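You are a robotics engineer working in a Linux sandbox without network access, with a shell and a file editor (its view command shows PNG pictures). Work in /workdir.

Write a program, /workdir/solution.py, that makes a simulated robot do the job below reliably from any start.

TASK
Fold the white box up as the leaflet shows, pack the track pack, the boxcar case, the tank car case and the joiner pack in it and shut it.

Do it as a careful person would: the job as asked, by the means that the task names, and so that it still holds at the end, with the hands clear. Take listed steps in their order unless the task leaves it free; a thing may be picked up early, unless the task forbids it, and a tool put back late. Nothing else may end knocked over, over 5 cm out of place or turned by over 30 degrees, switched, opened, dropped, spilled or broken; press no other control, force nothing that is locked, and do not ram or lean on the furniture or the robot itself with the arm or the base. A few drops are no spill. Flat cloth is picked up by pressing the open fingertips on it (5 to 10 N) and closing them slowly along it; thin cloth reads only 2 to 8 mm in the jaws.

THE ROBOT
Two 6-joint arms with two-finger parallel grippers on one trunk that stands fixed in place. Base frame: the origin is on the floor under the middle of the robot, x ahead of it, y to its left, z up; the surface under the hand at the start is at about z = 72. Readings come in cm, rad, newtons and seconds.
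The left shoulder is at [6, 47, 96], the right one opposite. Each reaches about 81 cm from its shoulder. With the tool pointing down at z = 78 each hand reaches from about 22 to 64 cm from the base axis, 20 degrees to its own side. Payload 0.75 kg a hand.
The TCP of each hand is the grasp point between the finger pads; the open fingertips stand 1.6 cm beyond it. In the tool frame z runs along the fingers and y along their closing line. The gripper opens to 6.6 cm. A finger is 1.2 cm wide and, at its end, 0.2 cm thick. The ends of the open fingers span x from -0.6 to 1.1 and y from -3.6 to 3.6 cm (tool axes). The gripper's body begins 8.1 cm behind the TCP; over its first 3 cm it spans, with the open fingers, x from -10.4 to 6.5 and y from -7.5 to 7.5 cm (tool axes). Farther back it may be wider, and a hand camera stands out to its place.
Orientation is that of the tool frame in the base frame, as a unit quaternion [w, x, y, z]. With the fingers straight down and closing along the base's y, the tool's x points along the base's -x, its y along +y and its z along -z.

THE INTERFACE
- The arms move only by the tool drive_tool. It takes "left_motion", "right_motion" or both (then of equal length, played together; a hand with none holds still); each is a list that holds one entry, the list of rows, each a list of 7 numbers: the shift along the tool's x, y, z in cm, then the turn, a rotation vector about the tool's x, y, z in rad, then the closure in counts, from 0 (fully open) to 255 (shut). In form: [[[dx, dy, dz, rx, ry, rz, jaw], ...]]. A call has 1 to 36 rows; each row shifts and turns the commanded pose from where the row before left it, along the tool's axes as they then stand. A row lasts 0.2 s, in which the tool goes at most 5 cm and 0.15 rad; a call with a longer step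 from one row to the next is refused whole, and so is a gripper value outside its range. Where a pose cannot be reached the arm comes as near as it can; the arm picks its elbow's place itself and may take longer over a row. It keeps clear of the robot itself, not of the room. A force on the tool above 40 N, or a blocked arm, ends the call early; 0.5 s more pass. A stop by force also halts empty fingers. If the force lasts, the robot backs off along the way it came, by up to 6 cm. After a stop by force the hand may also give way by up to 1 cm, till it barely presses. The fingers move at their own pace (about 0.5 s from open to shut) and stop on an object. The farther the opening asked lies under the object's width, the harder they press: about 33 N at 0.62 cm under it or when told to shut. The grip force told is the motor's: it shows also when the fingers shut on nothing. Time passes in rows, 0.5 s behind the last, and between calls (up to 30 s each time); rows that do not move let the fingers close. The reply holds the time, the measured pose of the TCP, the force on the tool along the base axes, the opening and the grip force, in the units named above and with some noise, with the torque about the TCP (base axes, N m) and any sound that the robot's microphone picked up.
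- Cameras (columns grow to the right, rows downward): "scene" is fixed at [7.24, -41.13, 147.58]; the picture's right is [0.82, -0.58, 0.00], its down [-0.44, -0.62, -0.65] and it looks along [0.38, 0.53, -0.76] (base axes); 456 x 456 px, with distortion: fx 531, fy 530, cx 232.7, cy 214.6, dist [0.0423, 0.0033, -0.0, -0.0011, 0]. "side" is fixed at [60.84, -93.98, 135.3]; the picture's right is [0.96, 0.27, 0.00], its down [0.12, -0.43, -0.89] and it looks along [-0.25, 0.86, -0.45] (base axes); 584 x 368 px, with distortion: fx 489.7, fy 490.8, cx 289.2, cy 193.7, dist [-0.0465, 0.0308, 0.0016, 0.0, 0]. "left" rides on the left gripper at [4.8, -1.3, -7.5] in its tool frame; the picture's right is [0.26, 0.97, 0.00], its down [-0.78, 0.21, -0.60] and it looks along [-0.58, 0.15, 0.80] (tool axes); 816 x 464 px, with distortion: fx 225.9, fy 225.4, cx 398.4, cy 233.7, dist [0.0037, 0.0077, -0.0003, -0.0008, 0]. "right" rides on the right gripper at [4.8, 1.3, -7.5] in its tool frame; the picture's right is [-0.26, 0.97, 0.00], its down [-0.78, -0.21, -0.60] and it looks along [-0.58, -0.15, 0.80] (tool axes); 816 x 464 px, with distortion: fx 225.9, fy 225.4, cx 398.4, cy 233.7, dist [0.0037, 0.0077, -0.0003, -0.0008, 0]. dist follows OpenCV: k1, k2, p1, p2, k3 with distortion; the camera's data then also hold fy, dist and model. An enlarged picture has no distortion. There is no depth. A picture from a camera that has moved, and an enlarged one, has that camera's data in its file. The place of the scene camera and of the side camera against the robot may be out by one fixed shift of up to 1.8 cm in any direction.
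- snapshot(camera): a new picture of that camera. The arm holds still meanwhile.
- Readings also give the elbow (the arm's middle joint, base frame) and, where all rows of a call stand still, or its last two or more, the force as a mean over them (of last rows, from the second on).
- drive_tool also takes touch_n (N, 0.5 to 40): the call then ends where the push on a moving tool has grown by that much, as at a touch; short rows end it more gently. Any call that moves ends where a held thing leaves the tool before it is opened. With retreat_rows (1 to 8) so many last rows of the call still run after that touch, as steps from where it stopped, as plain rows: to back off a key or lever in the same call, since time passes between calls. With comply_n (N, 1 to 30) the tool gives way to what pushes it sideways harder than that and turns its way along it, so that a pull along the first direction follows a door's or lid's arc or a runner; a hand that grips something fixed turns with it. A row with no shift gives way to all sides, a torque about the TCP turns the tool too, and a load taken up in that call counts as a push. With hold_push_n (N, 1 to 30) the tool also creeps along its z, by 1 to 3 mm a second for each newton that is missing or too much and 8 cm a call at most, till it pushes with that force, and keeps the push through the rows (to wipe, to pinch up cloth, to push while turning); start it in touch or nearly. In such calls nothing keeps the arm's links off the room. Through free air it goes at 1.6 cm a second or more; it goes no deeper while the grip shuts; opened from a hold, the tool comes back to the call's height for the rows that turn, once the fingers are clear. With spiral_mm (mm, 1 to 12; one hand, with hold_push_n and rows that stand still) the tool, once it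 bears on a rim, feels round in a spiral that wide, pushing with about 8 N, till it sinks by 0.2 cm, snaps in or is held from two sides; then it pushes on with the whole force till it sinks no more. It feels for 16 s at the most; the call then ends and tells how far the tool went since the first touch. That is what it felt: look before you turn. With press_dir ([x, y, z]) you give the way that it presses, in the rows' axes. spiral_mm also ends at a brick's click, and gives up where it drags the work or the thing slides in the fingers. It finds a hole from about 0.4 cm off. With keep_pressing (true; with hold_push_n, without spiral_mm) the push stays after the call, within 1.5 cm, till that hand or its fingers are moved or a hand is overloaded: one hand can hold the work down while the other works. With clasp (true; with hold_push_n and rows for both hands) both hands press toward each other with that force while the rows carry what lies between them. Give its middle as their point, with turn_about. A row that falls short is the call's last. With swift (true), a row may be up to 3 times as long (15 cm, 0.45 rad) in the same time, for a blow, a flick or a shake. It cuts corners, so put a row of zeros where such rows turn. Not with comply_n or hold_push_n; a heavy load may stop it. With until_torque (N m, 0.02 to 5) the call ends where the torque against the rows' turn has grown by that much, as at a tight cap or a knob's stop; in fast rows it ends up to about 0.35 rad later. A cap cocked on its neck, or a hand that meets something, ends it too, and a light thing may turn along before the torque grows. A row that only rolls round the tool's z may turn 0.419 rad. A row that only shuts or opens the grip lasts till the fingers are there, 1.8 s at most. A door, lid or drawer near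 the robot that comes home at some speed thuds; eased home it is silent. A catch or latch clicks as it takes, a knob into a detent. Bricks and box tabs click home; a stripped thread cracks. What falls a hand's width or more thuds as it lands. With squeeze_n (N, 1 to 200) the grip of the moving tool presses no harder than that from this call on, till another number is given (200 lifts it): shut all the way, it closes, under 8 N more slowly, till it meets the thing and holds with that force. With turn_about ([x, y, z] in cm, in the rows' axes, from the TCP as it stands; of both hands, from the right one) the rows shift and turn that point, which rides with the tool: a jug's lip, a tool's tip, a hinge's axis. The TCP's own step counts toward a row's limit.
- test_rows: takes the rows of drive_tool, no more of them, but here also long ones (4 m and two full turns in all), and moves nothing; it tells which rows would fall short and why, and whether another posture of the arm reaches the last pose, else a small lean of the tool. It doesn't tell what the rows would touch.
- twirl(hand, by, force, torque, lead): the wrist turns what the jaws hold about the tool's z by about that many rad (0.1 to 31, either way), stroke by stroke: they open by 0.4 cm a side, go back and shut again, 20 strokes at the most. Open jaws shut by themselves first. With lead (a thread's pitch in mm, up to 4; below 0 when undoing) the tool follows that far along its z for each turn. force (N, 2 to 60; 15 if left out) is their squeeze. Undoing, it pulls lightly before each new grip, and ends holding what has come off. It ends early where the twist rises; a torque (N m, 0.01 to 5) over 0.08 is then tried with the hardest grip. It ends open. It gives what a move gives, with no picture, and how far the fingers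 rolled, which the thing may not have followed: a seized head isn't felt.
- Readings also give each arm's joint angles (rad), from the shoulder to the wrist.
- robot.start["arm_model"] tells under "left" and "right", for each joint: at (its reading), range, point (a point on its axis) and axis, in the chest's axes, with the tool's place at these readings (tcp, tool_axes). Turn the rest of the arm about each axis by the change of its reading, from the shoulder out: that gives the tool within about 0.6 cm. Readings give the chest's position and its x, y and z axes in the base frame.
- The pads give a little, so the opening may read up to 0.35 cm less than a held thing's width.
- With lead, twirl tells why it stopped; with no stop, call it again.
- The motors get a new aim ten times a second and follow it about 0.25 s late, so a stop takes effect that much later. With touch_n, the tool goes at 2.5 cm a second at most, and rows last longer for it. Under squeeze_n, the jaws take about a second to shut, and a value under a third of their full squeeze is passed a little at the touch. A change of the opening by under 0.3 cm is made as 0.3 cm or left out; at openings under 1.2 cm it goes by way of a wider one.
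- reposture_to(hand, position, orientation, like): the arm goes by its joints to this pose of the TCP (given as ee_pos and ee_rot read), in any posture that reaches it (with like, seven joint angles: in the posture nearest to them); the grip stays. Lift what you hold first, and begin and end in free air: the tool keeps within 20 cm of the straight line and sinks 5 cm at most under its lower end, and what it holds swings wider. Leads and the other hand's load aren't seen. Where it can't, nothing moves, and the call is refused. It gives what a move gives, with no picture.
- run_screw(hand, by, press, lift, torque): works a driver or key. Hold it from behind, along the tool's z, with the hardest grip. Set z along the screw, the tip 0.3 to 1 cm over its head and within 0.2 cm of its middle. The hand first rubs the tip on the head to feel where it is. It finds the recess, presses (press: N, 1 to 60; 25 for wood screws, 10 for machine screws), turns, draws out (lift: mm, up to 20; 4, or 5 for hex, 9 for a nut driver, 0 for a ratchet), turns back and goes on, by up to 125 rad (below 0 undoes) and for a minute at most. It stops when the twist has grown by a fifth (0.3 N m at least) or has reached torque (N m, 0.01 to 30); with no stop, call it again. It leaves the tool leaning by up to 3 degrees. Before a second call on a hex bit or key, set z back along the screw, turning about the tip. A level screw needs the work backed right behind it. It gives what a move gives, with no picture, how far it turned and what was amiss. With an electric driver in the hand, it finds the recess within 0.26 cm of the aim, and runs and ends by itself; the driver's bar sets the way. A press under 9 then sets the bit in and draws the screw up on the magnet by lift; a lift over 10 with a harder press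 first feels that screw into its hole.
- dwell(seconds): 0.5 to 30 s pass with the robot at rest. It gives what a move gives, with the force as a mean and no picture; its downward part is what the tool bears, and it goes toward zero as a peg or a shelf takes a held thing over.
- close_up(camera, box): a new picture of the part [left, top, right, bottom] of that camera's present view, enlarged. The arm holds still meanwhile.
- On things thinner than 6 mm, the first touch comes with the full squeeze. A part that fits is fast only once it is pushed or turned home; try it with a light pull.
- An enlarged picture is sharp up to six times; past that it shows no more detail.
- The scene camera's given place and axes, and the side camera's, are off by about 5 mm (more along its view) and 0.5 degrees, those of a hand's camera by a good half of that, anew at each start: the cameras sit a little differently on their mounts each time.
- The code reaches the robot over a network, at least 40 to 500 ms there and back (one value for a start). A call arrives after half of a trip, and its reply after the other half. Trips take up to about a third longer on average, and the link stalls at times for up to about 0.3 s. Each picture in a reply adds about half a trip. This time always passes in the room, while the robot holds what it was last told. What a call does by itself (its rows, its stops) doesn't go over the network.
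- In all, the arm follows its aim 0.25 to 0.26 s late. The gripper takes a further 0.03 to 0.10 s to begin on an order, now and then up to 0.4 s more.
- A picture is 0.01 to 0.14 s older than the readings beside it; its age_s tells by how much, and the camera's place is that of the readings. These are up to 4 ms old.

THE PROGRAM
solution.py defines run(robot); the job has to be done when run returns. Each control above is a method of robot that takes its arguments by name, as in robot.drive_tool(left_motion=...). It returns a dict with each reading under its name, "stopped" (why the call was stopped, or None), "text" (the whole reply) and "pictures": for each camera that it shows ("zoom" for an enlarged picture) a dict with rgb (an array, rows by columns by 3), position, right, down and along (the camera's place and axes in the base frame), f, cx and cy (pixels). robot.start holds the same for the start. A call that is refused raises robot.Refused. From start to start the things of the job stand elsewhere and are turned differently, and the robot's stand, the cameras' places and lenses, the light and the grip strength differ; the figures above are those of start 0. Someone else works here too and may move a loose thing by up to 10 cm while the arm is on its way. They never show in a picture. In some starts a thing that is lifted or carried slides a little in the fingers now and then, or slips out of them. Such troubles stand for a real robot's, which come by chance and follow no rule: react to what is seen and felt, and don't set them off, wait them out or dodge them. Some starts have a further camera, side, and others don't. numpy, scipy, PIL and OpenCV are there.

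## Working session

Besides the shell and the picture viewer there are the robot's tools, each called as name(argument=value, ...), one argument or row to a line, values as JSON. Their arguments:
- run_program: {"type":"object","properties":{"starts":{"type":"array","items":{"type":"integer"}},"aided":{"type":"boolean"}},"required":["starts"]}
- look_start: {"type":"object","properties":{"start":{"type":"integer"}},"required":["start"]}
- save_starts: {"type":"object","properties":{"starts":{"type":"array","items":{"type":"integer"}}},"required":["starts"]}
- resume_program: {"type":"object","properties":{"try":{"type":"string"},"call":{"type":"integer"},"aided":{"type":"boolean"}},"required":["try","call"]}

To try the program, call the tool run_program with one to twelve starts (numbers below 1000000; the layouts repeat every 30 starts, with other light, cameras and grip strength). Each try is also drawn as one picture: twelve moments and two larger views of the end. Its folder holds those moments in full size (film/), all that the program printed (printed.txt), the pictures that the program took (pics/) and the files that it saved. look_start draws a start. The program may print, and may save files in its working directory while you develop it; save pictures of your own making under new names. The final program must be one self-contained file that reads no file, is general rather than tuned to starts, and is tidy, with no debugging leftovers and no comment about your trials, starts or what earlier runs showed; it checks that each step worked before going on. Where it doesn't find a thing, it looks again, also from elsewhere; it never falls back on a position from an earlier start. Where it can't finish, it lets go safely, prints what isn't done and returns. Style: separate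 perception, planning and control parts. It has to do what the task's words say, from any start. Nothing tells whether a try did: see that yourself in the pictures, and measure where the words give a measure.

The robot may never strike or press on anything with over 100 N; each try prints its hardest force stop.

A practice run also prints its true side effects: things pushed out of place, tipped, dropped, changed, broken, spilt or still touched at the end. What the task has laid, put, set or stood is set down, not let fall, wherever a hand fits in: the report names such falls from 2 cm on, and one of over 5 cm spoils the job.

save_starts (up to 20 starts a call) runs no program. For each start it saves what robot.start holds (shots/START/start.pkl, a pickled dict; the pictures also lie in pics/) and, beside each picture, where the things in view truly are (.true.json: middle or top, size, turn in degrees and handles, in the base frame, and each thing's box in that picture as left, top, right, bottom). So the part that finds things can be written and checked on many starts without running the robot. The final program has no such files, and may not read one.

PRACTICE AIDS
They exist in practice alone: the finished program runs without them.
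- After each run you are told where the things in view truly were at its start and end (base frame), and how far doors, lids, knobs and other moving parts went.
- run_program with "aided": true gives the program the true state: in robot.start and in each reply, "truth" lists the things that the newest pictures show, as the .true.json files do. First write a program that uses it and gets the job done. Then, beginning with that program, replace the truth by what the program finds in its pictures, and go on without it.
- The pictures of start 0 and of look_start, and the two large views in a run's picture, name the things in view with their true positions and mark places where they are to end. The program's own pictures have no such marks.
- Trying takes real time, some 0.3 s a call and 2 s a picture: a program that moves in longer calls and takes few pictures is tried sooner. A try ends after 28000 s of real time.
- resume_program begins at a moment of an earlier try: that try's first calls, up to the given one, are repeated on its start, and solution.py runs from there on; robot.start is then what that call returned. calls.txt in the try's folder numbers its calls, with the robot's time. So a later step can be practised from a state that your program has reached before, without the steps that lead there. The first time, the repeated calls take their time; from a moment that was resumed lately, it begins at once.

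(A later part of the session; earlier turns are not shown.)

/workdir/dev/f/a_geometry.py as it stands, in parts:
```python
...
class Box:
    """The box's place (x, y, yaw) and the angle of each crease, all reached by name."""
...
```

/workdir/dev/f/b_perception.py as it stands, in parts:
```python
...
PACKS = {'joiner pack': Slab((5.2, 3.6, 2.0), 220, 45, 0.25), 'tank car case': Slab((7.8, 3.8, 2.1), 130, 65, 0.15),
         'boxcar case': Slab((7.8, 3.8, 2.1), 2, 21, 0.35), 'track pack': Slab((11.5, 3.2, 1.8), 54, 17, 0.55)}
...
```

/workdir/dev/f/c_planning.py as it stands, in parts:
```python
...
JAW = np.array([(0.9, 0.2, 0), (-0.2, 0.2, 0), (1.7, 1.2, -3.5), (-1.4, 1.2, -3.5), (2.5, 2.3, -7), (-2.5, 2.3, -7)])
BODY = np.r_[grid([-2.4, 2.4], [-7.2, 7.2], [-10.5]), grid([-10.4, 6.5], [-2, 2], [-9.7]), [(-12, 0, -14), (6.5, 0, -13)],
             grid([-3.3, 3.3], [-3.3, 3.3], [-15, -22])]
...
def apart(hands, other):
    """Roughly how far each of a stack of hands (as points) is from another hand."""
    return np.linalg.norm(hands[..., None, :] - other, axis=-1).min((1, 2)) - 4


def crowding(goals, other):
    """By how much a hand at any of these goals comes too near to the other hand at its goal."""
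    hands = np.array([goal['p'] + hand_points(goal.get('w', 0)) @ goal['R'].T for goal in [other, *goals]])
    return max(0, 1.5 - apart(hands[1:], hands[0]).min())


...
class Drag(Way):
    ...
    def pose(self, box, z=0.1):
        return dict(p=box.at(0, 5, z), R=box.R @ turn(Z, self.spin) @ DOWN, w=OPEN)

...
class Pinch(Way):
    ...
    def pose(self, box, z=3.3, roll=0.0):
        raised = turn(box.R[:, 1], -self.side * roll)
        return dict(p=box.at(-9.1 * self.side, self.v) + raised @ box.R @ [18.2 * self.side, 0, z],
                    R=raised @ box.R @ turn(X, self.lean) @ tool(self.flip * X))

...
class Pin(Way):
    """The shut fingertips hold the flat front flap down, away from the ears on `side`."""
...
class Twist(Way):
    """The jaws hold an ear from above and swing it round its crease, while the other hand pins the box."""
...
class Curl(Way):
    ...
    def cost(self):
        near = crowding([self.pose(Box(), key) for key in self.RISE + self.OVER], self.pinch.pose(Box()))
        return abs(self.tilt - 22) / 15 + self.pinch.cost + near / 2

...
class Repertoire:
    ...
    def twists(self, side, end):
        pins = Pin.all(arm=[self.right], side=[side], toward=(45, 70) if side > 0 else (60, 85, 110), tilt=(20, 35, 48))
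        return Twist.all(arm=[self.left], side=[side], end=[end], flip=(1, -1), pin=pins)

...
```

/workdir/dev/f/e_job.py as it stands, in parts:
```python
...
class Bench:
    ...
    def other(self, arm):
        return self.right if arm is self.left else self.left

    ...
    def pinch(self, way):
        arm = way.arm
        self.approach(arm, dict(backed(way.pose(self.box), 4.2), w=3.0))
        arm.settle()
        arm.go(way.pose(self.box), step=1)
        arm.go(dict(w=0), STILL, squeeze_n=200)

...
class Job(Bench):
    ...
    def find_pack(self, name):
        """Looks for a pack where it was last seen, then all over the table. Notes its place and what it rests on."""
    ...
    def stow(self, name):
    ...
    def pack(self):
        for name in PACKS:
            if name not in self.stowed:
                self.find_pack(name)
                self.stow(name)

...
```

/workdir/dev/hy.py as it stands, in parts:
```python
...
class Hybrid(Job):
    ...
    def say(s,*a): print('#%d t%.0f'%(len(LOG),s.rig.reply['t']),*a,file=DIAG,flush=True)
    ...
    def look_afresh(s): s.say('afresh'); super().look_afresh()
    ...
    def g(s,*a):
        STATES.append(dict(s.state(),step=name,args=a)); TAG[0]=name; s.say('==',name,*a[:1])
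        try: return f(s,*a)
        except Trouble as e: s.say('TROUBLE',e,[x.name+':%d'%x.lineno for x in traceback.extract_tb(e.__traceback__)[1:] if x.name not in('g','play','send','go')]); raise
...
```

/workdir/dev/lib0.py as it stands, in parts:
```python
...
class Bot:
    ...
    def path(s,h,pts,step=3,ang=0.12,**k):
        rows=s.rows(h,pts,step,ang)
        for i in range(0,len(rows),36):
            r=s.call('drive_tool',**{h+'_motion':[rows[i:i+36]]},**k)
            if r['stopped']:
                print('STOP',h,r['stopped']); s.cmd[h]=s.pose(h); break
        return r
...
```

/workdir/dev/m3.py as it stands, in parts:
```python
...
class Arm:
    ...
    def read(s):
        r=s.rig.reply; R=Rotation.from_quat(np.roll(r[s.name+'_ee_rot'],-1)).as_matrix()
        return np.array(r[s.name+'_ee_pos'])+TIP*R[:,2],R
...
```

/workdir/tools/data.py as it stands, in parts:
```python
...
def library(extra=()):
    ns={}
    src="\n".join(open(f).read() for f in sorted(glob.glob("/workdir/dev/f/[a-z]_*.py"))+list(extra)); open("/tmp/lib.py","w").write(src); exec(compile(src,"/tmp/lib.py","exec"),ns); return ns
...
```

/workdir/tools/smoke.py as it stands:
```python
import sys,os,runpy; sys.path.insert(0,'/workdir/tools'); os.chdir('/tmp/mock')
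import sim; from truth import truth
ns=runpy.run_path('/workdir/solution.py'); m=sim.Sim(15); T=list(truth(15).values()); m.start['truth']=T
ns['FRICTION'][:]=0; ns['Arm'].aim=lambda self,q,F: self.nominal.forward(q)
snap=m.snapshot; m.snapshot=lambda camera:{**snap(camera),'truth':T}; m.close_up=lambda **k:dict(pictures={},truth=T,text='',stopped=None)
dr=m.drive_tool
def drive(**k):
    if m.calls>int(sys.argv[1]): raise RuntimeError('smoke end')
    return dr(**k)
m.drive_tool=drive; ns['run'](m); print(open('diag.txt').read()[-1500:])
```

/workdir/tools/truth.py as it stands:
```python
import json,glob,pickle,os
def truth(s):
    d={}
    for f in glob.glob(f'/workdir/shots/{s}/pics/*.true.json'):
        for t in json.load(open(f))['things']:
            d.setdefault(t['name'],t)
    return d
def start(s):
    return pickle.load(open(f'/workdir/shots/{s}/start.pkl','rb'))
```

```bash
cd /workdir && sed -n 270,510p dev/f/b_perception.py; cat dev/hy.py dev/hook.py
```

```text
        view.shake = descend(lambda x: edges.errors(box, view.camera(x)), view.shake, np.zeros(6),
                             np.r_[1, 1, 1, 0.06, 0.06, 0.06], reach / 4)
    edges = Edges(box, view).match(3)
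    view.shake = np.zeros(6)
    return edges


def find_blank(views):
    """The flat blank's rough place, and its edges as matched in each view."""
    axes = np.arange(22, 64, 1.5), np.arange(-10, 52, 1.5), np.arange(-60, 61, 4.0)
    places, (points, out) = grid(*axes), flat_outline()
    scores = [contrast(view, view.broad / 0.3, points - out, points + out, places) for view in views]
    cubes = [score.reshape([len(axis) for axis in axes]) for score in scores]
    best = places[sum(ndimage.maximum_filter(cube, (7, 7, 5)) + ndimage.maximum_filter(cube, 3) for cube in cubes).argmax()]
    near = (np.abs(places - best) <= [7.5, 7.5, 12]).all(1)
    return Box(*best), [align(Box(*places[near][score[near].argmax()]), view) for view, score in zip(views, scores)]


def relocate(box, views, loose):
    """The box at the place, anywhere near its last one, where its settled panels stand out best from the table."""
    places, scores = around(box.place, (13.5, 13.5, 45), (1.5, 1.5, 5)), 0
    for view in views:
        edges = Edges(box, view, anywhere=True)
        use = (edges.sign > 0) & ~family(loose)[edges.index]
        points, out = box.local(edges.points(box))[use][::2], (edges.out @ box.R)[use][::2]
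        scores = scores + contrast(view, view.broad / 0.3, points - 1.2 * out, points + 1.2 * out, places)
    return box.moved(places[scores.argmax()])


def locate(box, views, loose):
    """The box at the place, close to its last one, that fits the edges of its settled panels best."""
    changes, offsets = around(0, (2.4, 2.4, 7), (0.2, 0.2, 0.7)).astype(np.float32), np.arange(-42, 42.1, 0.5)
    scores = -1.5 * np.linalg.norm(changes * [1, 1, 0.3], axis=1)
    for view in views:
        edges = Edges(box, view)
        use = np.flatnonzero(~family(loose)[edges.index])
        if len(use):
            slopes = [edges.offsets(box.moved(box.place + 0.1 * d), view.camera()) * 10 for d in np.eye(3)]
            merit = ndimage.uniform_filter1d(ndimage.maximum_filter1d((edges.strength(offsets) / 0.15).clip(0, 1), 5), 3)
            merit = (merit - merit.mean(1, keepdims=True)) * edges.weight[:, None]
            for k in use:
                scores += merit[k].take((changes @ [2 * slope[k] for slope in slopes] + 80.5).astype(int), mode='clip')
    return box.moved(box.place + changes[scores.argmax()])


def refine(box, views, spreads, reaches):
    """Fits the box's place and some creases (a dict of name to leeway) to the edges near where they are expected."""
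    keys = [*PLACE, *spreads]
    spread = np.r_[0.5, 0.5, 2, list(spreads.values()), np.tile([0.0015] * 3, len(views))]
    x = prior = np.r_[[box[key] for key in keys], np.zeros(3 * len(views))]

    def errors(x):
        shape, shakes = box.but(dict(zip(keys, x))), x[len(keys):].reshape(-1, 3)
        return np.concatenate([m.errors(shape, m.view.camera(np.r_[0, 0, 0, shake])) for m, shake in zip(matches, shakes)])

    for reach in reaches:
        matches = [Edges(box, view).match(reach) for view in views]
        x = descend(errors, x, prior, spread, reach / 4)
        box = box.but(dict(zip(keys, x)))
    return box


def support(box, views, reach):
    return sum(Edges(box, view).match(reach).support() for view in views)


def scan(box, views, ranges):
    """The box with these creases at the angles, within their ranges, that the views bear out best."""
    size, reach = (3.0, 2.5) if len(ranges) == 1 else (5.0, 6)
    tries = grid(*(np.arange(low, high + 1, size) for low, high in ranges.values()))
    scores, shapes = np.array([support(box.but(dict(zip(ranges, angles))), views, reach) for angles in tries]), []
    for _ in range(3):
        best = tries[scores.argmax()]
        scores[np.abs(tries - best).max(1) < 1.5 * size] = -np.inf
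        shapes.append(refine(box.but(dict(zip(ranges, best))), views, dict.fromkeys(ranges, 6), (reach + 1, 3)))
    return max(shapes, key=lambda shape: support(shape, views, 2))


class Evidence:
    """How far some views bear out a box."""

    def __init__(self, box, views):
        matches = [Edges(box, view).match(2) for view in views]
        self.index, weight, sign, cut, out, self.agreeing = (
            np.concatenate([getattr(edges, key) for edges in matches])
            for key in ('index', 'weight', 'sign', 'cut', 'out', 'agreeing'))
        self.weight = weight * np.where(cut | (sign > 0), 1, 0.3)
        self.direction = np.abs(out @ box.R[:, :2]).argmax(1)

    def tally(self, part):
        return self.weight[part] @ self.agreeing[part], self.weight[part].sum()

    def of(self, name):
        """How much is found of the borders that move with a crease, and how much of them is expected to show."""
        return self.tally(family([name])[self.index])

    def confirms(self, name):
        found, expected = self.of(name)
        return found > 0.4 * expected + 1.5

    def denies(self, name):
        found, expected = self.of(name)
        return found < 0.35 * expected - 2

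    def share(self):
        """The share of the expected edges that are found: along u or along v, whichever is less."""
        return min((found + 1) / (expected + 4) for found, expected in (self.tally(self.direction == k) for k in (0, 1)))


def track(box, views, groups, wide=False):
    """Finds the box again. Each of the groups is a dict of creases that may have moved, with their ranges.

    Any other panel that is not where it was is looked for as well.
    """
    loose = [name for ranges in groups for name in ranges]
    if wide:
        box = relocate(box, views, loose)
    box = locate(box, views, loose)
    for ranges in groups + groups[:-1]:
        box = scan(box, views, ranges)
    leeway = {**{name: 2 for name in FLAPS if abs(box[name]) > 5}, **dict.fromkeys(loose, 6)}
    box = refine(box, views, leeway, (4, 3))
    evidence = Evidence(box, views)
    for name in filter(evidence.denies, FLAPS):
        shape = scan(box, views, {name: FLAPS[name]})
        if Evidence(shape, views).confirms(name) and support(shape, views, 2) > support(box, views, 2) + 6:
            box = shape
    return refine(box, views, leeway, (2,))


def calibrate(box, matches, eyes, scales):
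    """Fits the flat blank's place and both eyes' values to the matched edges."""
    def adopt(x):
        for eye, values in zip(eyes, np.split(x[3:], len(eyes))):
            eye.learn(values)
        return Box(*x[:3])

    def errors(x):
        blank = adopt(x)
        return np.concatenate([edges.errors(blank, edges.view.camera()) for edges in matches])

    x = np.r_[box.place, np.ravel([eye.values for eye in eyes])]
    for scale in scales:
        x = descend(errors, x, np.r_[box.place, 0 * x[3:]], np.r_[10, 10, 20, np.tile(Eye.SPREAD, len(eyes))], scale)
    return adopt(x)


def balance(eye, box, views):
    """Learns the table's colour in this eye, from around the flat blank."""
    points, out = flat_outline()
    ring, colours = placed(points + 2 * out, box.place[None])[0], []
    for view in views:
        if view.eye is eye:
            pixels = view.project(ring, view.camera())
            colours.append(view.pick(view.rgb, pixels)[view.pick(view.free, pixels)])
    eye.grey = np.median(np.concatenate(colours), 0)


def top_view(view, image, cells):
    """The image at these points of the room, nan where they are hidden or seen too flatly."""
    camera = view.camera()
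    pixels = view.project(cells, camera)
    seen = view.pick(view.free, pixels) & (np.linalg.norm(cells - camera[0], axis=-1) < 3 * camera[0][2])
    return np.where(seen, view.pick(image, pixels), np.nan)


def consensus(maps):
    """The mean of what several views tell, and near zero where few of them do."""
    return np.nansum(maps, 0) / (np.isfinite(maps).sum(0) + 1)


class Slab:
    """A coloured block that lies flat: its length, width and height, and the hue and strength of its colour."""

    def __init__(self, size, hue, leeway, strength):
        self.size, self.hue, self.leeway, self.strength = np.array(size), hue, leeway, strength

    def tint(self, view):
        red, green, blue = np.moveaxis(np.minimum(view.rgb / view.eye.grey, 245 / view.eye.grey.max()), 2, 0)
        colour = (red - (green + blue) / 2 + 0.866j * (green - blue)) * np.exp(-1j * np.radians(self.hue))
        gate = np.clip(3 - 3 * np.abs(np.angle(colour, deg=True)) / self.leeway, 0, 1)
        return (np.clip(1.5 * np.abs(colour) / self.strength - 0.5, 0, 1) * gate).astype(np.float32)

    def rim(self, base, grown=0.0):
        """Points round the top's border, moved outward by `grown`."""
        a, b = self.size[:2] / 2
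        along, across = (np.linspace(-1, 1, int(4 * n) if n < 6 else 24) * (n - 0.3) for n in (a, b))
        top = [base + self.size[2]]
        return np.r_[grid(along, [-b - grown, b + grown], top), grid([-a - grown, a + grown], across, top)]

    def find(self, views, base, near=None):
        """The block's place when it rests at height `base`, and how clearly it shows there (0 to 1)."""
        tints = [self.tint(view) for view in views]
        if near is None:
            xs, ys = np.arange(12, 80, 0.5), np.arange(-50, 60, 0.5)
            cells = grid(xs, ys, [base + self.size[2]]).reshape(len(xs), len(ys), 3)
            mass = consensus([top_view(view, tint, cells) for view, tint in zip(views, tints)])
            near = cells.reshape(-1, 3)[ndimage.gaussian_filter(mass, self.size[0] / 2).argmax()] * [1, 1, 0]
        place, coarse = np.asarray(near, float), self.size[0] / 25 + 0.2
        for span, size, band in (((6 * coarse, 6 * coarse, 90), (coarse, coarse, 7.5), coarse),
                                 ((coarse, coarse, 6), (0.1, 0.1, 1), 0.2)):
            places, inner, outer = around(place, span, size), self.rim(base, -band), self.rim(base, band)
            scores = [contrast(view, tint, inner, outer, places) for view, tint in zip(views, tints)]
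            total = np.sum(scores, 0)
            place = places[total > total.max() - 0.01 * abs(total.max()) - 1e-6][0 if band > 0.2 else slice(None)]
        return place.mean(0), np.max(scores, 0)[total.argmax()] / len(inner)


PACKS = {'joiner pack': Slab((5.2, 3.6, 2.0), 220, 45, 0.25), 'tank car case': Slab((7.8, 3.8, 2.1), 130, 65, 0.15),
         'boxcar case': Slab((7.8, 3.8, 2.1), 2, 21, 0.35), 'track pack': Slab((11.5, 3.2, 1.8), 54, 17, 0.55)}
BOARD = Slab((28.0, 15.0, 0.6), 30, 13, 0.4)


def find_leaflet(views, box):
    """The middle and the yaw of the leaflet's foot, which lies beyond the blank."""
    foot = grid([0], np.linspace(-21, 21, 29), [0])
    place, span, size = np.array([box['x'] + 28, 20, 0]), (18, 34, 24), (1, 2, 3)
    for band in (1.2, 0.8):
        places = around(place, span, size)
        scores = sum(contrast(view, view.broad / 0.25, foot + band * (0.3 * X + Z), foot - band * X, places) for view in views)
        place, span, size = places[scores.argmax()], size, (0.25, 0.5, 0.5)
    return place


def find_table(views, box):
    """The x of the table's near edge and the y of the wall at its left end."""
    xs, ys = np.arange(8, 60, 0.25), np.arange(-20, 100, 0.5)
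    cells = grid(xs, ys, [0]).reshape(len(xs), len(ys), 3)
    card = ndimage.binary_dilation(View.pick(PANEL_MAP, box.local(cells)[..., :2] * 20 + 800) < 255, iterations=6)
    light, warmth = (np.where(card, np.nan, [top_view(view, getattr(view, name), cells) for view in views])
                     for name in ('light', 'warmth'))
    step = np.abs(light[:, 3:] - light[:, :-3]) + 2 * np.abs(warmth[:, 3:] - warmth[:, :-3])
    across = consensus(np.minimum(step, 0.1))[:, ys < 60].mean(1)
    across -= ndimage.median_filter(across, 17)
    edge = xs[np.argmax(across * (xs[:-3] < box['x']))] + 0.4
    groove = np.minimum(light[..., 8:], light[..., :-8]) - light[..., 4:-4]
    along = consensus(np.clip(groove, -0.1, 0.1))[xs > edge].mean(0)
    return edge, ys[4:-4][np.argmax(along * (ys[4:-4] > box['y'] + 25))]


import traceback
AID=True; DIAG=open('diag.txt','w'); OBS=[]; APP=[]; STATES=[]; FRESH=set()
_note=note
def note(r): _note(r); FRESH.update(SEEN)
def short(k): return k if k in PLACE else ''.join(w[0] for w in k.split())
class Hybrid(Job):
    gauge=None
    def say(s,*a): print('#%d t%.0f'%(len(LOG),s.rig.reply['t']),*a,file=DIAG,flush=True)
    def state(s):
        r=s.room
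        return copy.deepcopy(dict(n=len(LOG),box=s.box.state,gauge=s.gauge,stowed=getattr(s,'stowed',None),doubts=s.doubts,room=(r.edge,r.wall,r.leaflet.place,r.slabs),
            arms={a.name:dict(mount=a.eye.mount,values=a.eye.values,grey=a.eye.grey,**{k:v for k,v in vars(a).items() if k not in('rig','nominal','eye')}) for a in s.arms}))
    def to_cal(s,x,y,yaw):
        t,c=s.gauge; return np.r_[Box(*c).at(*Box(*t).local(np.array([x,y,0.])))[:2],yaw+c[2]-t[2]]
    def truth(s,names=()):
        if not TRUTH: return None
        for name in names:
            if name not in FRESH:
                c=s.scene; d=true_box().on(name,*PANELS[name][1])+TABLE-c['position']; z=d@c['along']; H,W=c['rgb'].shape[:2]
                u=np.clip(c['cx']+c['f']*(d@c['right'])/z,30,W-30); v=np.clip(c['cy']+c['f']*(d@c['down'])/z,30,H-30)
                s.rig.call('close_up',camera='scene',box=[int(x) for x in(u-30,v-30,u+30,v+30)])
        b=true_box(); return b.moved(s.to_cal(*b.place))
    def survey(s,attempt):
        s.scene=s.rig.robot.start['pictures']['scene']; super().survey(attempt); r=s.room
        if TRUTH: s.gauge=true_box().place,s.box.place
        s.say('survey',s.box.place,s.gauge and s.gauge[0],'edge %.1f wall %.1f'%(r.edge,r.wall),r.leaflet.place,{k[:4]:v[0].round(1).tolist() for k,v in r.slabs.items()})
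    def observe(s,arm):
        groups=s.doubts; names=[n for g in groups for n in g]; FRESH.clear(); n0=len(LOG); before=s.state(); err=None; t0=time.process_time()
        try: super().observe(arm)
        except Trouble as e: err=e
        n1=len(LOG); T=s.truth(names); OBS.append(dict(before,n1=n1,arm=arm.name,groups=groups,got=None if err else s.box.state,true=T and T.state,fresh=set(FRESH),tilt=T and TRUTH['white box']['tilt']))
        pics=sum(e['name']=='snapshot' for e in LOG[n0:n1])
        if T is None:
            s.say('obs',len(OBS)-1,arm.name[0],pics,err or '',{short(k):round(float(s.box[k]),1) for k in[*PLACE,*names]})
            if err: raise err
            return
        d={k:s.box[k]-T[k] for k in[*PLACE,*names]}; bad=err or max(abs(d['x']),abs(d['y']),abs(d['yaw'])/4,*[abs(d[k])/14 for k in names])>0.5
        drift={short(k):(round(T[k]),round(s.box[k])) for k in FRESH if k in PANELS and k not in names and abs(T[k]-s.box[k])>4}
        s.say('obs',len(OBS)-1,arm.name[0],pics,'cpu%.0f'%(time.process_time()-t0),'FAIL '+str(err) if err else 'BAD' if bad else '',' '.join('%s %.1f(%+.1f)'%(short(k),T[k],d[k]) for k in d),drift or '','tilt %s'%TRUTH['white box']['tilt'] if TRUTH['white box']['tilt'] else '')
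        if AID and bad:
            s.box=s.box.but({k:T[k] for k in[*PLACE,*names]}); s.doubts=()
        elif err: raise err
        if AID: s.box=s.box.but({k:T[k] for k in FRESH if k in PANELS and abs(T[k]-s.box[k])>12})
    def approach(s,arm,goal):
        FRESH.clear(); before=s.state(); k=len(OBS)
        try: super().approach(arm,goal)
        finally:
            n1=[i for i in range(before['n'],len(LOG)) if LOG[i]['name']=='snapshot']; T=s.truth()
            if len(OBS)>k: s.say('app looked again')
            if n1: APP.append(dict(before,n1=n1[0]+1,true=T and T.state))
    def spot_pack(s,name,views,near=None):
        ok=super().spot_pack(name,views,near); t=TRUTH.get(name); got=s.room.slabs.get(name)
        if t and got:
            d=got[0]-s.to_cal(*t['centre'][:2],t['yaw']); d[2]=(d[2]+90)%180-90; s.say('spot',name[:5],ok,len(views),d,'base',got[1],t['foot_top_z'],t['tilt'])
        else: s.say('spot',name[:5],ok,got)
        return ok
    def look_afresh(s): s.say('afresh'); super().look_afresh()
    def shift(s,place): s.say('shift',s.box.place,place); super().shift(place)
    def lift_edge(s,way):
        r=super().lift_edge(way); s.say('lift',short(way.name),way.arm.name[0],way.along,way.flip,r); return r
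    def latch(s,way,box): c=s.rig.clicks; r=super().latch(way,box); s.say('latch',r,s.rig.clicks-c); return r
def traced(name):
    f=getattr(Job,name)
    def g(s,*a):
        STATES.append(dict(s.state(),step=name,args=a)); TAG[0]=name; s.say('==',name,*a[:1])
        try: return f(s,*a)
        except Trouble as e: s.say('TROUBLE',e,[x.name+':%d'%x.lineno for x in traceback.extract_tb(e.__traceback__)[1:] if x.name not in('g','play','send','go')]); raise
    setattr(Hybrid,name,g)
for name in 'raise_flap fold_ears fold_front raise_back stow shut'.split(): traced(name)
def run(robot):
    note(robot.start); job=Hybrid(robot)
    try:
        undone=job.work(); job.withdraw(); print('undone',undone)
    except Exception: traceback.print_exc(limit=-3,file=DIAG); DIAG.flush(); print('CRASH')
    finally: save(robot,obs=OBS,app=APP,states=STATES)
import pickle, time
np.set_printoptions(precision=2,suppress=True,linewidth=200)
LOG=[]; TRUTH={}; SEEN={}
def note(r):
    SEEN.clear(); SEEN.update({t['name'].replace('white box ',''):t for t in r.get('truth') or []}); TRUTH.update(SEEN)
_call=Rig.call
def logged(self,name,**k):
    r=_call(self,name,**k); note(r)
    LOG.append(dict(name=name,args=k,reply={a:b for a,b in r.items() if a!='pictures'},pics={c:{**{a:b for a,b in p.items() if a!='rgb'},'png':cv2.imencode('.jpg',p['rgb'],[1,97,cv2.IMWRITE_JPEG_SAMPLING_FACTOR,cv2.IMWRITE_JPEG_SAMPLING_FACTOR_444])[1]} for c,p in r.get('pictures',{}).items()},tag=TAG[0]))
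    return r
TAG=[None]
Rig.call=logged
def save(robot,**more):
    st=dict(robot.start); st['pictures']={c:{a:b for a,b in p.items() if a!='rgb'} for c,p in st.get('pictures',{}).items()}
    pickle.dump(dict(start=st,log=LOG,**more),open('log.pkl','wb'))
def true_box():
    t=TRUTH['white box']; return Box(*t['centre'][:2],t['yaw'],{k:v['now'] for k,v in TRUTH.items() if 'now' in v})
```

```bash
cd /workdir && cat tools/data.py | head -60; cat tools/sim.py | head -150; cat dev/mk2.sh
```

```text
"""offline access to logged runs"""
import pickle,glob,cv2,numpy as np,time
def library(extra=()):
    ns={}
    src="\n".join(open(f).read() for f in sorted(glob.glob("/workdir/dev/f/[a-z]_*.py"))+list(extra)); open("/tmp/lib.py","w").write(src); exec(compile(src,"/tmp/lib.py","exec"),ns); return ns
def load(run):
    d=pickle.load(open(f'/workdir/runs/{run}/log.pkl','rb')); return d
def picture(p): return {**p,'rgb':cv2.imdecode(p['png'],1)}
class Fake:
    Refused=Exception
    def __init__(s,start): s.start=start
def sheet(ims,out='/workdir/pics/t.png',cols=3,w=600):
    ims=[cv2.resize(i,(w,int(i.shape[0]*w/i.shape[1])),interpolation=cv2.INTER_AREA) for i in ims]; h=max(i.shape[0] for i in ims)
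    W=np.zeros((h*((len(ims)+cols-1)//cols),w*cols,3),np.uint8)
    for k,i in enumerate(ims): W[k//cols*h:k//cols*h+i.shape[0],k%cols*w:(k%cols+1)*w]=i if i.ndim==3 else i[...,None]
    cv2.imwrite(out,W[...,::-1])
np.set_printoptions(precision=2,suppress=True,linewidth=200)
"""rendering dry run: perfect (skewed) arms, the box follows the program's belief with noise"""
import sys,os,traceback; sys.path.insert(0,'/workdir/tools'); sys.path.insert(0,'/workdir/dev')
from data import *
from truth import start
from scipy.spatial import ConvexHull
L=library(); globals().update(L)
ROOMS=pickle.load(open('/workdir/dev/rooms.pkl','rb'))
L['FRICTION'][:]=0
Arm.aim=lambda self,q,F: self.nominal.forward(q)
class Refused(Exception): pass
COL={'joiner pack':(50,90,190),'tank car case':(50,150,70),'boxcar case':(190,50,45),'track pack':(230,200,40),'board':(200,150,100)}
def hulls(w):
    jaw=JAW+[0,w/2,0]; inner=jaw*[1,0,1]+[0,w/2,0]
    a=np.r_[jaw,inner]; return [ConvexHull(x).equations for x in (a,a*[1,-1,1],BODY[:10],BODY[10:])]
def surface(box):
    pts=[]
    for name,(_,_,_,o) in PANELS.items():
        pts.append(np.array([box.on(name,*p) for p in CELLS[name]]))
    return np.concatenate(pts+[border(box)])
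CELLS={}
for k,name in enumerate(PANELS):
    g=grid(np.arange(-15,15,1.0),np.arange(-20,35,1.0)); CELLS[name]=g[View.pick(PANEL_MAP,g*20+800)==k]
    if not len(CELLS[name]): CELLS[name]=np.array([PANELS[name][1]])
class Sim:
    Refused=Refused
    def __init__(s,n):
        s.rng=np.random.default_rng(n); s.start=start(n%30); r=ROOMS[n%30]; leaf=r['leaf'].copy()
        if n%30 in(12,17): leaf=np.array([r['box'][0]+25,25,0])
        edge=r['edge'] if 37<leaf[0]-r['edge']<45 else leaf[0]-41
        s.room=Room(edge,r['wall'] if r['wall']>60 else 75,leaf); s.room.slabs={'board':(r['board'],0),**{k:(np.array(p,float),0.6) for k,p in r['packs'].items()}}
        s.box=Box(*r['box']); s.r={k:v for k,v in s.start.items() if k not in('pictures','arm_model')}; s.r['text']=''; s.r['stopped']=None
        s.eyes={a.name:a.eye for a in Rig(Fake(s.start)).arms}; s.q={a.name:a.joints() for a in Rig(Fake(s.start)).arms}
        for e in s.eyes.values(): e.learn(s.rng.normal(size=17)*Eye.SPREAD*0.5)
        s.held={}; s.calls=s.pics=0; s.travelling=False; s.tag=''; s.warned=set(); s.worst={}; s.shots=[]
    def warn(s,kind,msg):
        if (s.tag,kind) not in s.warned or (kind in('hands','room','box') and msg[1]<s.worst[s.tag,kind]-0.5): s.warned.add((s.tag,kind)); s.worst[s.tag,kind]=msg[1]; print('   !!',s.tag,kind,*msg)
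    def links(s,h):
        p,R,pts,_=s.eyes[h].kin.chain(s.q[h]); t=np.linspace(0,1,8)[:,None]
        return np.r_[pts[1]+(pts[2]-pts[1])*t,pts[2]+(pts[3]-pts[2])*t,pts[3]+(p-12*R[:,2]-pts[3])*t], p+hand_points(s.r[h+'_grip_width'])@R.T
    def put(s,h,p,R):
        e=s.eyes[h]; q=e.nominal.inverse(p-TABLE+1.6*R[:,2],R)
        if e.nominal.margin(q)<-0.05: s.warn('reach',(h,p)); return
        s.q[h]=q; s.r[h+'_ee_pos']=list(p); s.r[h+'_ee_rot']=list(np.roll(Rotation.from_matrix(R).as_quat(),1))
    def check(s,h):
        links,hand=s.links(h); o='left' if h=='right' else 'right'; l2,h2=s.links(o)
        g=s.room.gaps(hand,list(PACKS)+['board'] if not s.travelling else list(s.held.get(h,[])[:1])).min()
        if g<0.1: s.warn('room',(h,round(g,1),hand[0].round()))
        g=s.room.gaps(links,s.room.slabs).min()
        if g<3: s.warn('links-room',(h,round(g,1)))
        d=np.linalg.norm(links[:,None]-l2,axis=2).min()
        if d<9: s.warn('links',(h,round(d,1)))
        p,R=s.eyes[h].kin.forward(s.q[h]); H=hulls(s.r[h+'_grip_width'])
        loc=(h2-p)@R; d=min((loc@E[:,:3].T+E[:,3]).max(1).min() for E in H)
        if d<0.15: s.warn('hands',(h,round(d,1),s.travelling,s.job.box.local(p).round(),R[:,0].round(1)))
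        if s.travelling:
            loc=(s.surf-p)@R; d=min((loc@E[:,:3].T+E[:,3]).max(1).min() for E in H)
            if d<0.3: s.warn('box',(h,round(d,1),p.round()))
    def drive_tool(s,**k):
        s.calls+=1; n=max(len(k.get(h+'_motion',[[]])[0]) for h in('left','right')); assert 1<=n<=36
        if s.travelling: s.surf=surface(s.job.box)
        for i in range(n):
          for h in('left','right'):
            if h+'_motion' not in k: continue
            row=k[h+'_motion'][0][i]
            if np.linalg.norm(row[:3])>5 or (np.linalg.norm(row[3:6])>0.15): raise Refused('step %s'%row)
            p=np.array(s.r[h+'_ee_pos']); R=Rotation.from_quat(np.roll(s.r[h+'_ee_rot'],-1)).as_matrix()
            s.put(h,p+R@row[:3],R@rotation(row[3:6])); w=6.59*(1-row[6]/255); p,R=s.eyes[h].kin.forward(s.q[h])
            if h in s.held:
                name,width,dp,dR=s.held[h]; c=p+R@dp; s.room.slabs[name]=np.r_[c[:2],heading((R@dR)[:,0])],c[2]
                if w>width+0.2:
                    del s.held[h]
                    if abs(c[2]-0.16)>0.5: s.warn('drop',(name,c))
                    s.inbox=getattr(s,'inbox',{}); s.inbox[name]=s.box.local(c),heading((R@dR)[:,0])-s.box['yaw']
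                else: w=width
            else:
                for name in PACKS:
                    place,base=s.room.slabs[name]
                    if np.linalg.norm(p-np.r_[place[:2],base+1])<1.5:
                        width=np.abs(R[:,1]@turn(Z,place[2]))[:2]@PACKS[name].size[:2]; width=min(PACKS[name].size[:2],key=lambda a:abs(a-width))
                        if w<width: s.held[h]=name,width,(np.r_[place[:2],base]-p)@R,R.T@turn(Z,place[2]); w=width
            s.r[h+'_grip_width']=round(w,2)
            if i%2==0: s.check(h)
        s.r['t']+=0.8+0.2*n
        return dict(s.r)
    def reposture_to(s,hand,position,orientation,**k):
        s.put(hand,np.array(position),Rotation.from_quat(np.roll(orientation,-1)).as_matrix()); return dict(s.r)
    def dwell(s,seconds): s.r['t']+=seconds; s.calls+=1; return dict(s.r)
    def snapshot(s,camera):
        s.pics+=1; s.r['t']+=0.4; e=s.eyes[camera]; pic=dict(s.start['pictures'][camera]); pos,ax=e.camera(s.q[camera])
        u,v=np.meshgrid(np.arange(816.),np.arange(464.)); x,y=(u-pic['cx'])/pic['f'],(v-pic['cy'])/pic['fy']; pic['dist']=np.zeros(5)
        rays=(np.stack([x,y,0*x+1],-1)@ax.T).astype(np.float32); t=np.where(rays[...,2]<-0.01,-pos[2]/np.minimum(rays[...,2],-0.01),1e4); g=pos+t[...,None]*rays
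        img=np.where((g[...,0]>s.room.edge)&(g[...,1]<s.room.wall)&(t<1e4),150.,np.where(np.abs(g[...,1]-s.room.wall)<0.7,100,np.where(g[...,1]>s.room.wall,160,110)))[...,None]*np.array([1,1,1.]); depth=t+0.05
        def poly(pts,col):
            d=(pts-pos)@ax; out=[]
            for a,b in zip(d,np.roll(d,-1,0)):
                if a[2]>0.5: out.append(a)
                if (a[2]>0.5)!=(b[2]>0.5): out.append(a+(b-a)*(0.5-a[2])/(b[2]-a[2]))
            if len(out)<3: return
            d=np.array(out); px=np.c_[pic['cx']+pic['f']*d[:,0]/d[:,2],pic['cy']+pic['fy']*d[:,1]/d[:,2]]
            m=np.zeros((464*2,816*2),np.uint8); cv2.fillPoly(m,[np.round((px*2+0.5)*16).astype(np.int32)],255,shift=4); m=cv2.resize(m,(816,464),interpolation=cv2.INTER_AREA); i=np.nonzero(m)
            n=unit(np.cross(pts-pts[0],np.roll(pts,-1,0)-pts[0]).sum(0)); n*=np.sign(n@(pos-pts[0])); tt=((pts[0]-pos)@n)/np.minimum(rays[i]@n,-1e-4)
            ok=tt<depth[i]+0.02; i=tuple(a[ok] for a in i); a=m[i][:,None]/255; a=np.where(np.abs(img[i]-np.array(col)*(0.68+0.32*max(n[2],-0.5))).max(1,keepdims=True)<3,1,a)
            img[i]=img[i]*(1-a)+a*np.array(col)*(0.68+0.32*max(n[2],-0.5)+0.03*n[0]); depth[i]=np.where(a[:,0]>0.5,tt[ok],depth[i])
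        for name,(_,_,_,o) in PANELS.items(): poly(np.array([s.box.on(name,*p) for p in o]),(235,230,220))
        for name,(_,_,_,o) in PANELS.items():
            for a,b in zip(o,o[1:]+o[:1]):
                k=np.linalg.norm(BORDER_POINT[:,:2]-(np.array(a)+b)/2,axis=1)+9*(BORDER_PANEL!=list(PANELS).index(name))
                if RIM[k.argmin()] and abs(s.box.frame(name)[0][2,2])<0.95: poly(np.array([s.box.on(name,*a,-0.08),s.box.on(name,*b,-0.08),s.box.on(name,*b,0.08),s.box.on(name,*a,0.08)]),(130,95,60))
        lf=s.room.leaflet; poly(np.array([lf.at(0,-21,0),lf.at(0,21,0),lf.at(13,21,26),lf.at(13,-21,26)]),(300,300,300))
        for name,(place,base) in s.room.slabs.items():
            a,b,c=PACKS.get(name,BOARD).size; B=Box(*place); cs=[(a/2,b/2),(-a/2,b/2),(-a/2,-b/2),(a/2,-b/2)]
            for c0,c1 in zip(cs,cs[1:]+cs[:1]): poly(np.array([B.at(*c0,base),B.at(*c1,base),B.at(*c1,base+c),B.at(*c0,base+c)]),COL[name])
            poly(np.array([B.at(*p,base+c) for p in cs]),COL[name])
        p,R=e.kin.forward(s.q[camera])
        for side in(1,-1):
            d=(p+((FINGER+[0,s.r[camera+'_grip_width']/2,0])*[1,side,1])@R.T-pos)@ax; d[:,2]=np.maximum(d[:,2],0.01)
            cv2.fillConvexPoly(img,cv2.convexHull(np.c_[pic['cx']+pic['f']*(d[:,0]/d[:,2]).clip(-9,9),pic['cy']+pic['fy']*(d[:,1]/d[:,2]).clip(-9,9)].astype(np.int32)),(25,25,25))
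        pic['rgb']=(img+s.rng.normal(size=(464,816,1))*2).clip(0,255).astype(np.uint8); p,R=e.nominal.forward(s.q[camera]); A=R@e.mount[1]
        pic.update(position=p+R@e.mount[0]+TABLE,right=A[:,0],down=A[:,1],along=A[:,2]); s.shots=s.shots[-5:]+[pic['rgb']]
        return dict(pictures={camera:pic},text='',stopped=None)
class Dry(Job):
    def __init__(s,m): super().__init__(m); s.m=m; m.job=s
    def follow(s):
        m=s.m; b=s.box
        m.box=b.but({**{k:b[k]+m.rng.normal()*d for k,d in zip(PLACE,(0.3,0.3,1))},**{k:b[k]+m.rng.normal()*1.5 for k in s.names}})
        for name,(c,yaw) in getattr(m,'inbox',{}).items(): m.room.slabs[name]=np.r_[m.box.at(*c)[:2],yaw+m.box['yaw']],0.16
    def observe(s,arm):
        s.names=[n for g in s.doubts for n in g]; s.follow(); t0=time.time(); n0=s.m.pics
        try: super().observe(arm)
        finally:
            d={k:round(s.box[k]-s.m.box[k],1) for k in[*PLACE,*s.names]}
            if V or max(map(abs,d.values()))>2 or s.m.pics-n0>2: print('   obs',s.m.tag,arm.name,s.m.pics-n0,'%.1fs'%(time.time()-t0),s.box.place.round(1),{k:float(v) for k,v in d.items()})
    def travel(s,arm,goal):
        s.m.travelling=True
        try: super().travel(arm,goal)
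        finally: s.m.travelling=False
    def map_room(s,views):
        super().map_room(views); r,t=s.room,s.m.room
        if abs(r.edge-t.edge)>1 or abs(r.wall-t.wall)>2 or np.abs(r.leaflet.place-t.leaflet.place).max()>3: print('   room',len(views),r.edge,t.edge,r.wall,t.wall,r.leaflet.place,t.leaflet.place)
    def lift_edge(s,way): super().lift_edge(way); return True
    def latch(s,way,box): super().latch(way,box); return True
    def rock(s,*a): r=super().rock(*a); return r+8*(r>78)
    def shift(s,place):
        if V: print('   shift',s.box.place.round(1),place)
        super().shift(place)
def wrap(name):
    f=getattr(Job,name)
    def g(s,*a):
        s.m.tag=name+str(a[0] if a else ''); t0,c0=s.m.r['t'],time.time()
        try: return f(s,*a)
#!/bin/bash
cd /workdir/dev; cat f/[a-z]_*.py "$@" > ../solution.py; cd ..; python3 -c "import runpy; runpy.run_path('solution.py')"
```

```bash
cd /workdir && cat > dev/v14.py <<'EOF'
import sys; sys.path.insert(0,'/workdir/tools'); sys.path.insert(0,'/workdir/dev')
from data import *
from scipy.spatial import ConvexHull
L=library(); globals().update(L)
def dense(w):
    jaw=JAW+[0,w/2,0]; inner=jaw*[1,0,1]+[0,w/2,0]; a=np.r_[jaw,inner]; out=[]
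    for x in (a,a*[1,-1,1],BODY[:10],BODY[10:]):
        out.append((x[:,None,None]+(x[None,:,None]-x[:,None,None])*np.linspace(0,1,7)[:,None]).reshape(-1,3))
    return np.unique(np.concatenate(out).round(1),axis=0)
from scipy.spatial import cKDTree
def dist(goals,other,f):
    T=cKDTree(other['p']+f(other.get('w',0))@other['R'].T)
    return min(T.query(g['p']+f(g.get('w',0))@g['R'].T)[0].min() for g in goals)
for side in (1,-1):
  for end in (-1,):
    for toward in ((20,45,70) if side>0 else (85,110,130)):
      for tilt in (35,48,56):
        pin=Pin(arm=None,side=side,toward=toward,tilt=tilt); o=[]
        for flip in (1,-1):
            t=Twist(arm=None,side=side,end=end,flip=flip,pin=pin); g=[t.pose(Box(),a) for a in range(-30,161,10)]
            o+=[dist(g,pin.pose(Box()),hand_points),dist(g,pin.pose(Box()),dense)]
        print(side,end,toward,tilt,np.round(o,1))
EOF
python3 dev/v14.py
```

```text
1 -1 20 35 [1.6 0.4 4.9 4.8]
1 -1 20 48 [4.1 3.4 8.1 8. ]
1 -1 20 56 [ 5.6  5.3 10.  10. ]
1 -1 45 35 [1.5 0.4 4.8 4.7]
1 -1 45 48 [3.9 3.3 7.9 7.9]
1 -1 45 56 [5.4 5.2 9.8 9.8]
1 -1 70 35 [1.3 0.5 4.5 4.5]
1 -1 70 48 [3.4 2.5 7.1 7. ]
1 -1 70 56 [4.5 4.1 8.7 8.7]
-1 -1 85 35 [1.6 0.6 5.1 4.3]
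-1 -1 85 48 [2.8 1.8 6.5 6. ]
-1 -1 85 56 [3.6 3.  7.4 7.1]
-1 -1 110 35 [1.3 0.5 4.5 4.5]
-1 -1 110 48 [3.4 2.5 7.1 7. ]
-1 -1 110 56 [4.5 4.1 8.7 8.7]
-1 -1 130 35 [1.3 0.4 4.7 4.6]
-1 -1 130 48 [3.8 3.1 7.8 7.7]
-1 -1 130 56 [5.2 5.  9.6 9.6]
```

```bash
cd /workdir && python3 - <<'EOF'
p='dev/f/c_planning.py'; s=open(p).read()
s=s.replace("return max(0, 1.5 - apart(hands[1:], hands[0]).min())","return max(0, 0.3 - apart(hands[1:], hands[0]).min())")
s=s.replace("toward=(45, 70) if side > 0 else (60, 85, 110), tilt=(20, 35, 48))","toward=(45, 70) if side > 0 else (60, 85, 110, 130), tilt=(20, 35, 48))")
s=s.replace("self.pinch.cost + near / 2","self.pinch.cost + near")
open(p,'w').write(s)
EOF
sed -n 150,200p tools/sim.py; (timeout 560 python3 tools/sim.py 0 > /tmp/s0.txt 2>&1 & timeout 560 python3 tools/sim.py 13 > /tmp/s13.txt 2>&1; wait); cat /tmp/s0.txt /tmp/s13.txt
```

```text
        try: return f(s,*a)
        except Trouble: 
            if V: traceback.print_exc(limit=-3)
            s.m.fails=getattr(s.m,'fails',0)+1
            if s.m.fails>2: traceback.print_exc(limit=-2); raise SystemExit
            raise
        finally:
            if V: print(s.m.tag,'robot %.0f cpu %.0f'%(s.m.r['t']-t0,time.time()-c0),s.box and s.box.place.round(1),flush=True)
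    setattr(Dry,name,g)
for name in 'survey raise_flap fold_ears fold_front raise_back stow shut'.split(): wrap(name)
if __name__=='__main__':
    V='-v' in sys.argv
    for n in map(int,[a for a in sys.argv[1:] if a!='-v']):
        m=Sim(n); t0=time.time(); print('LAYOUT',n,flush=True)
        try: print('undone',Dry(m).work(),'robot %.0f calls %d pics %d cpu %.0f'%(m.r['t'],m.calls,m.pics,time.time()-t0),flush=True)
        except SystemExit: sheet(m.shots)
        except Exception: traceback.print_exc(limit=-4); sheet(m.shots) if m.shots else 0
LAYOUT 0
   obs raise_flapleft side left 2 1.3s [40.5 16.6 -7.2] {'x': -0.2, 'y': -0.1, 'yaw': 0.0, 'left side': -2.1}
   obs raise_flaplid flap left 2 0.9s [39.9  5.9  7.3] {'x': -0.1, 'y': -0.1, 'yaw': 0.1, 'lid flap': -2.7}
undone [] robot 1751 calls 473 pics 140 cpu 106
LAYOUT 13
   obs raise_flapright side left 2 2.2s [43.8 29.6 -8.8] {'x': -0.3, 'y': -0.1, 'yaw': -0.1, 'right side': 15.1, 'right front ear': 3.7, 'right back ear': -1.1}
Trying to fold the ears in: the box is no longer where it was
   obs raise_flapright lid wing left 2 0.9s [47.4 15.8 30. ] {'x': -0.3, 'y': -0.0, 'yaw': 0.0, 'right lid wing': -3.4}
   obs raise_flaplid flap left 2 0.9s [55.6 16.9 32.3] {'x': -0.2, 'y': -0.0, 'yaw': 0.2, 'lid flap': -2.3}
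undone [] robot 2169 calls 572 pics 175 cpu 120
```

```bash
cd /workdir && python3 - <<'EOF'
p='dev/hy.py'; s=open(p).read()
s=s.replace("def traced(name):","""    def pack(s):
        for name in PACKS:
            for k in range(3):
                if name in s.stowed: break
                try:
                    if k: s.look_afresh()
                    s.find_pack(name); s.stow(name)
                except Trouble as e:
                    s.say('pack trouble',name,e)
                    if 'no hand can' in str(e) or 'no room' in str(e): break
def traced(name):""")
open(p,'w').write(s)
EOF
dev/mk2.sh hook.py hy.py && python3 tools/smoke.py 70 | tail -3
```

```text
                                 ^^^^^^^^^^^^^^^^^^^^^^^^^^^^^^^
RuntimeError: smoke end
```

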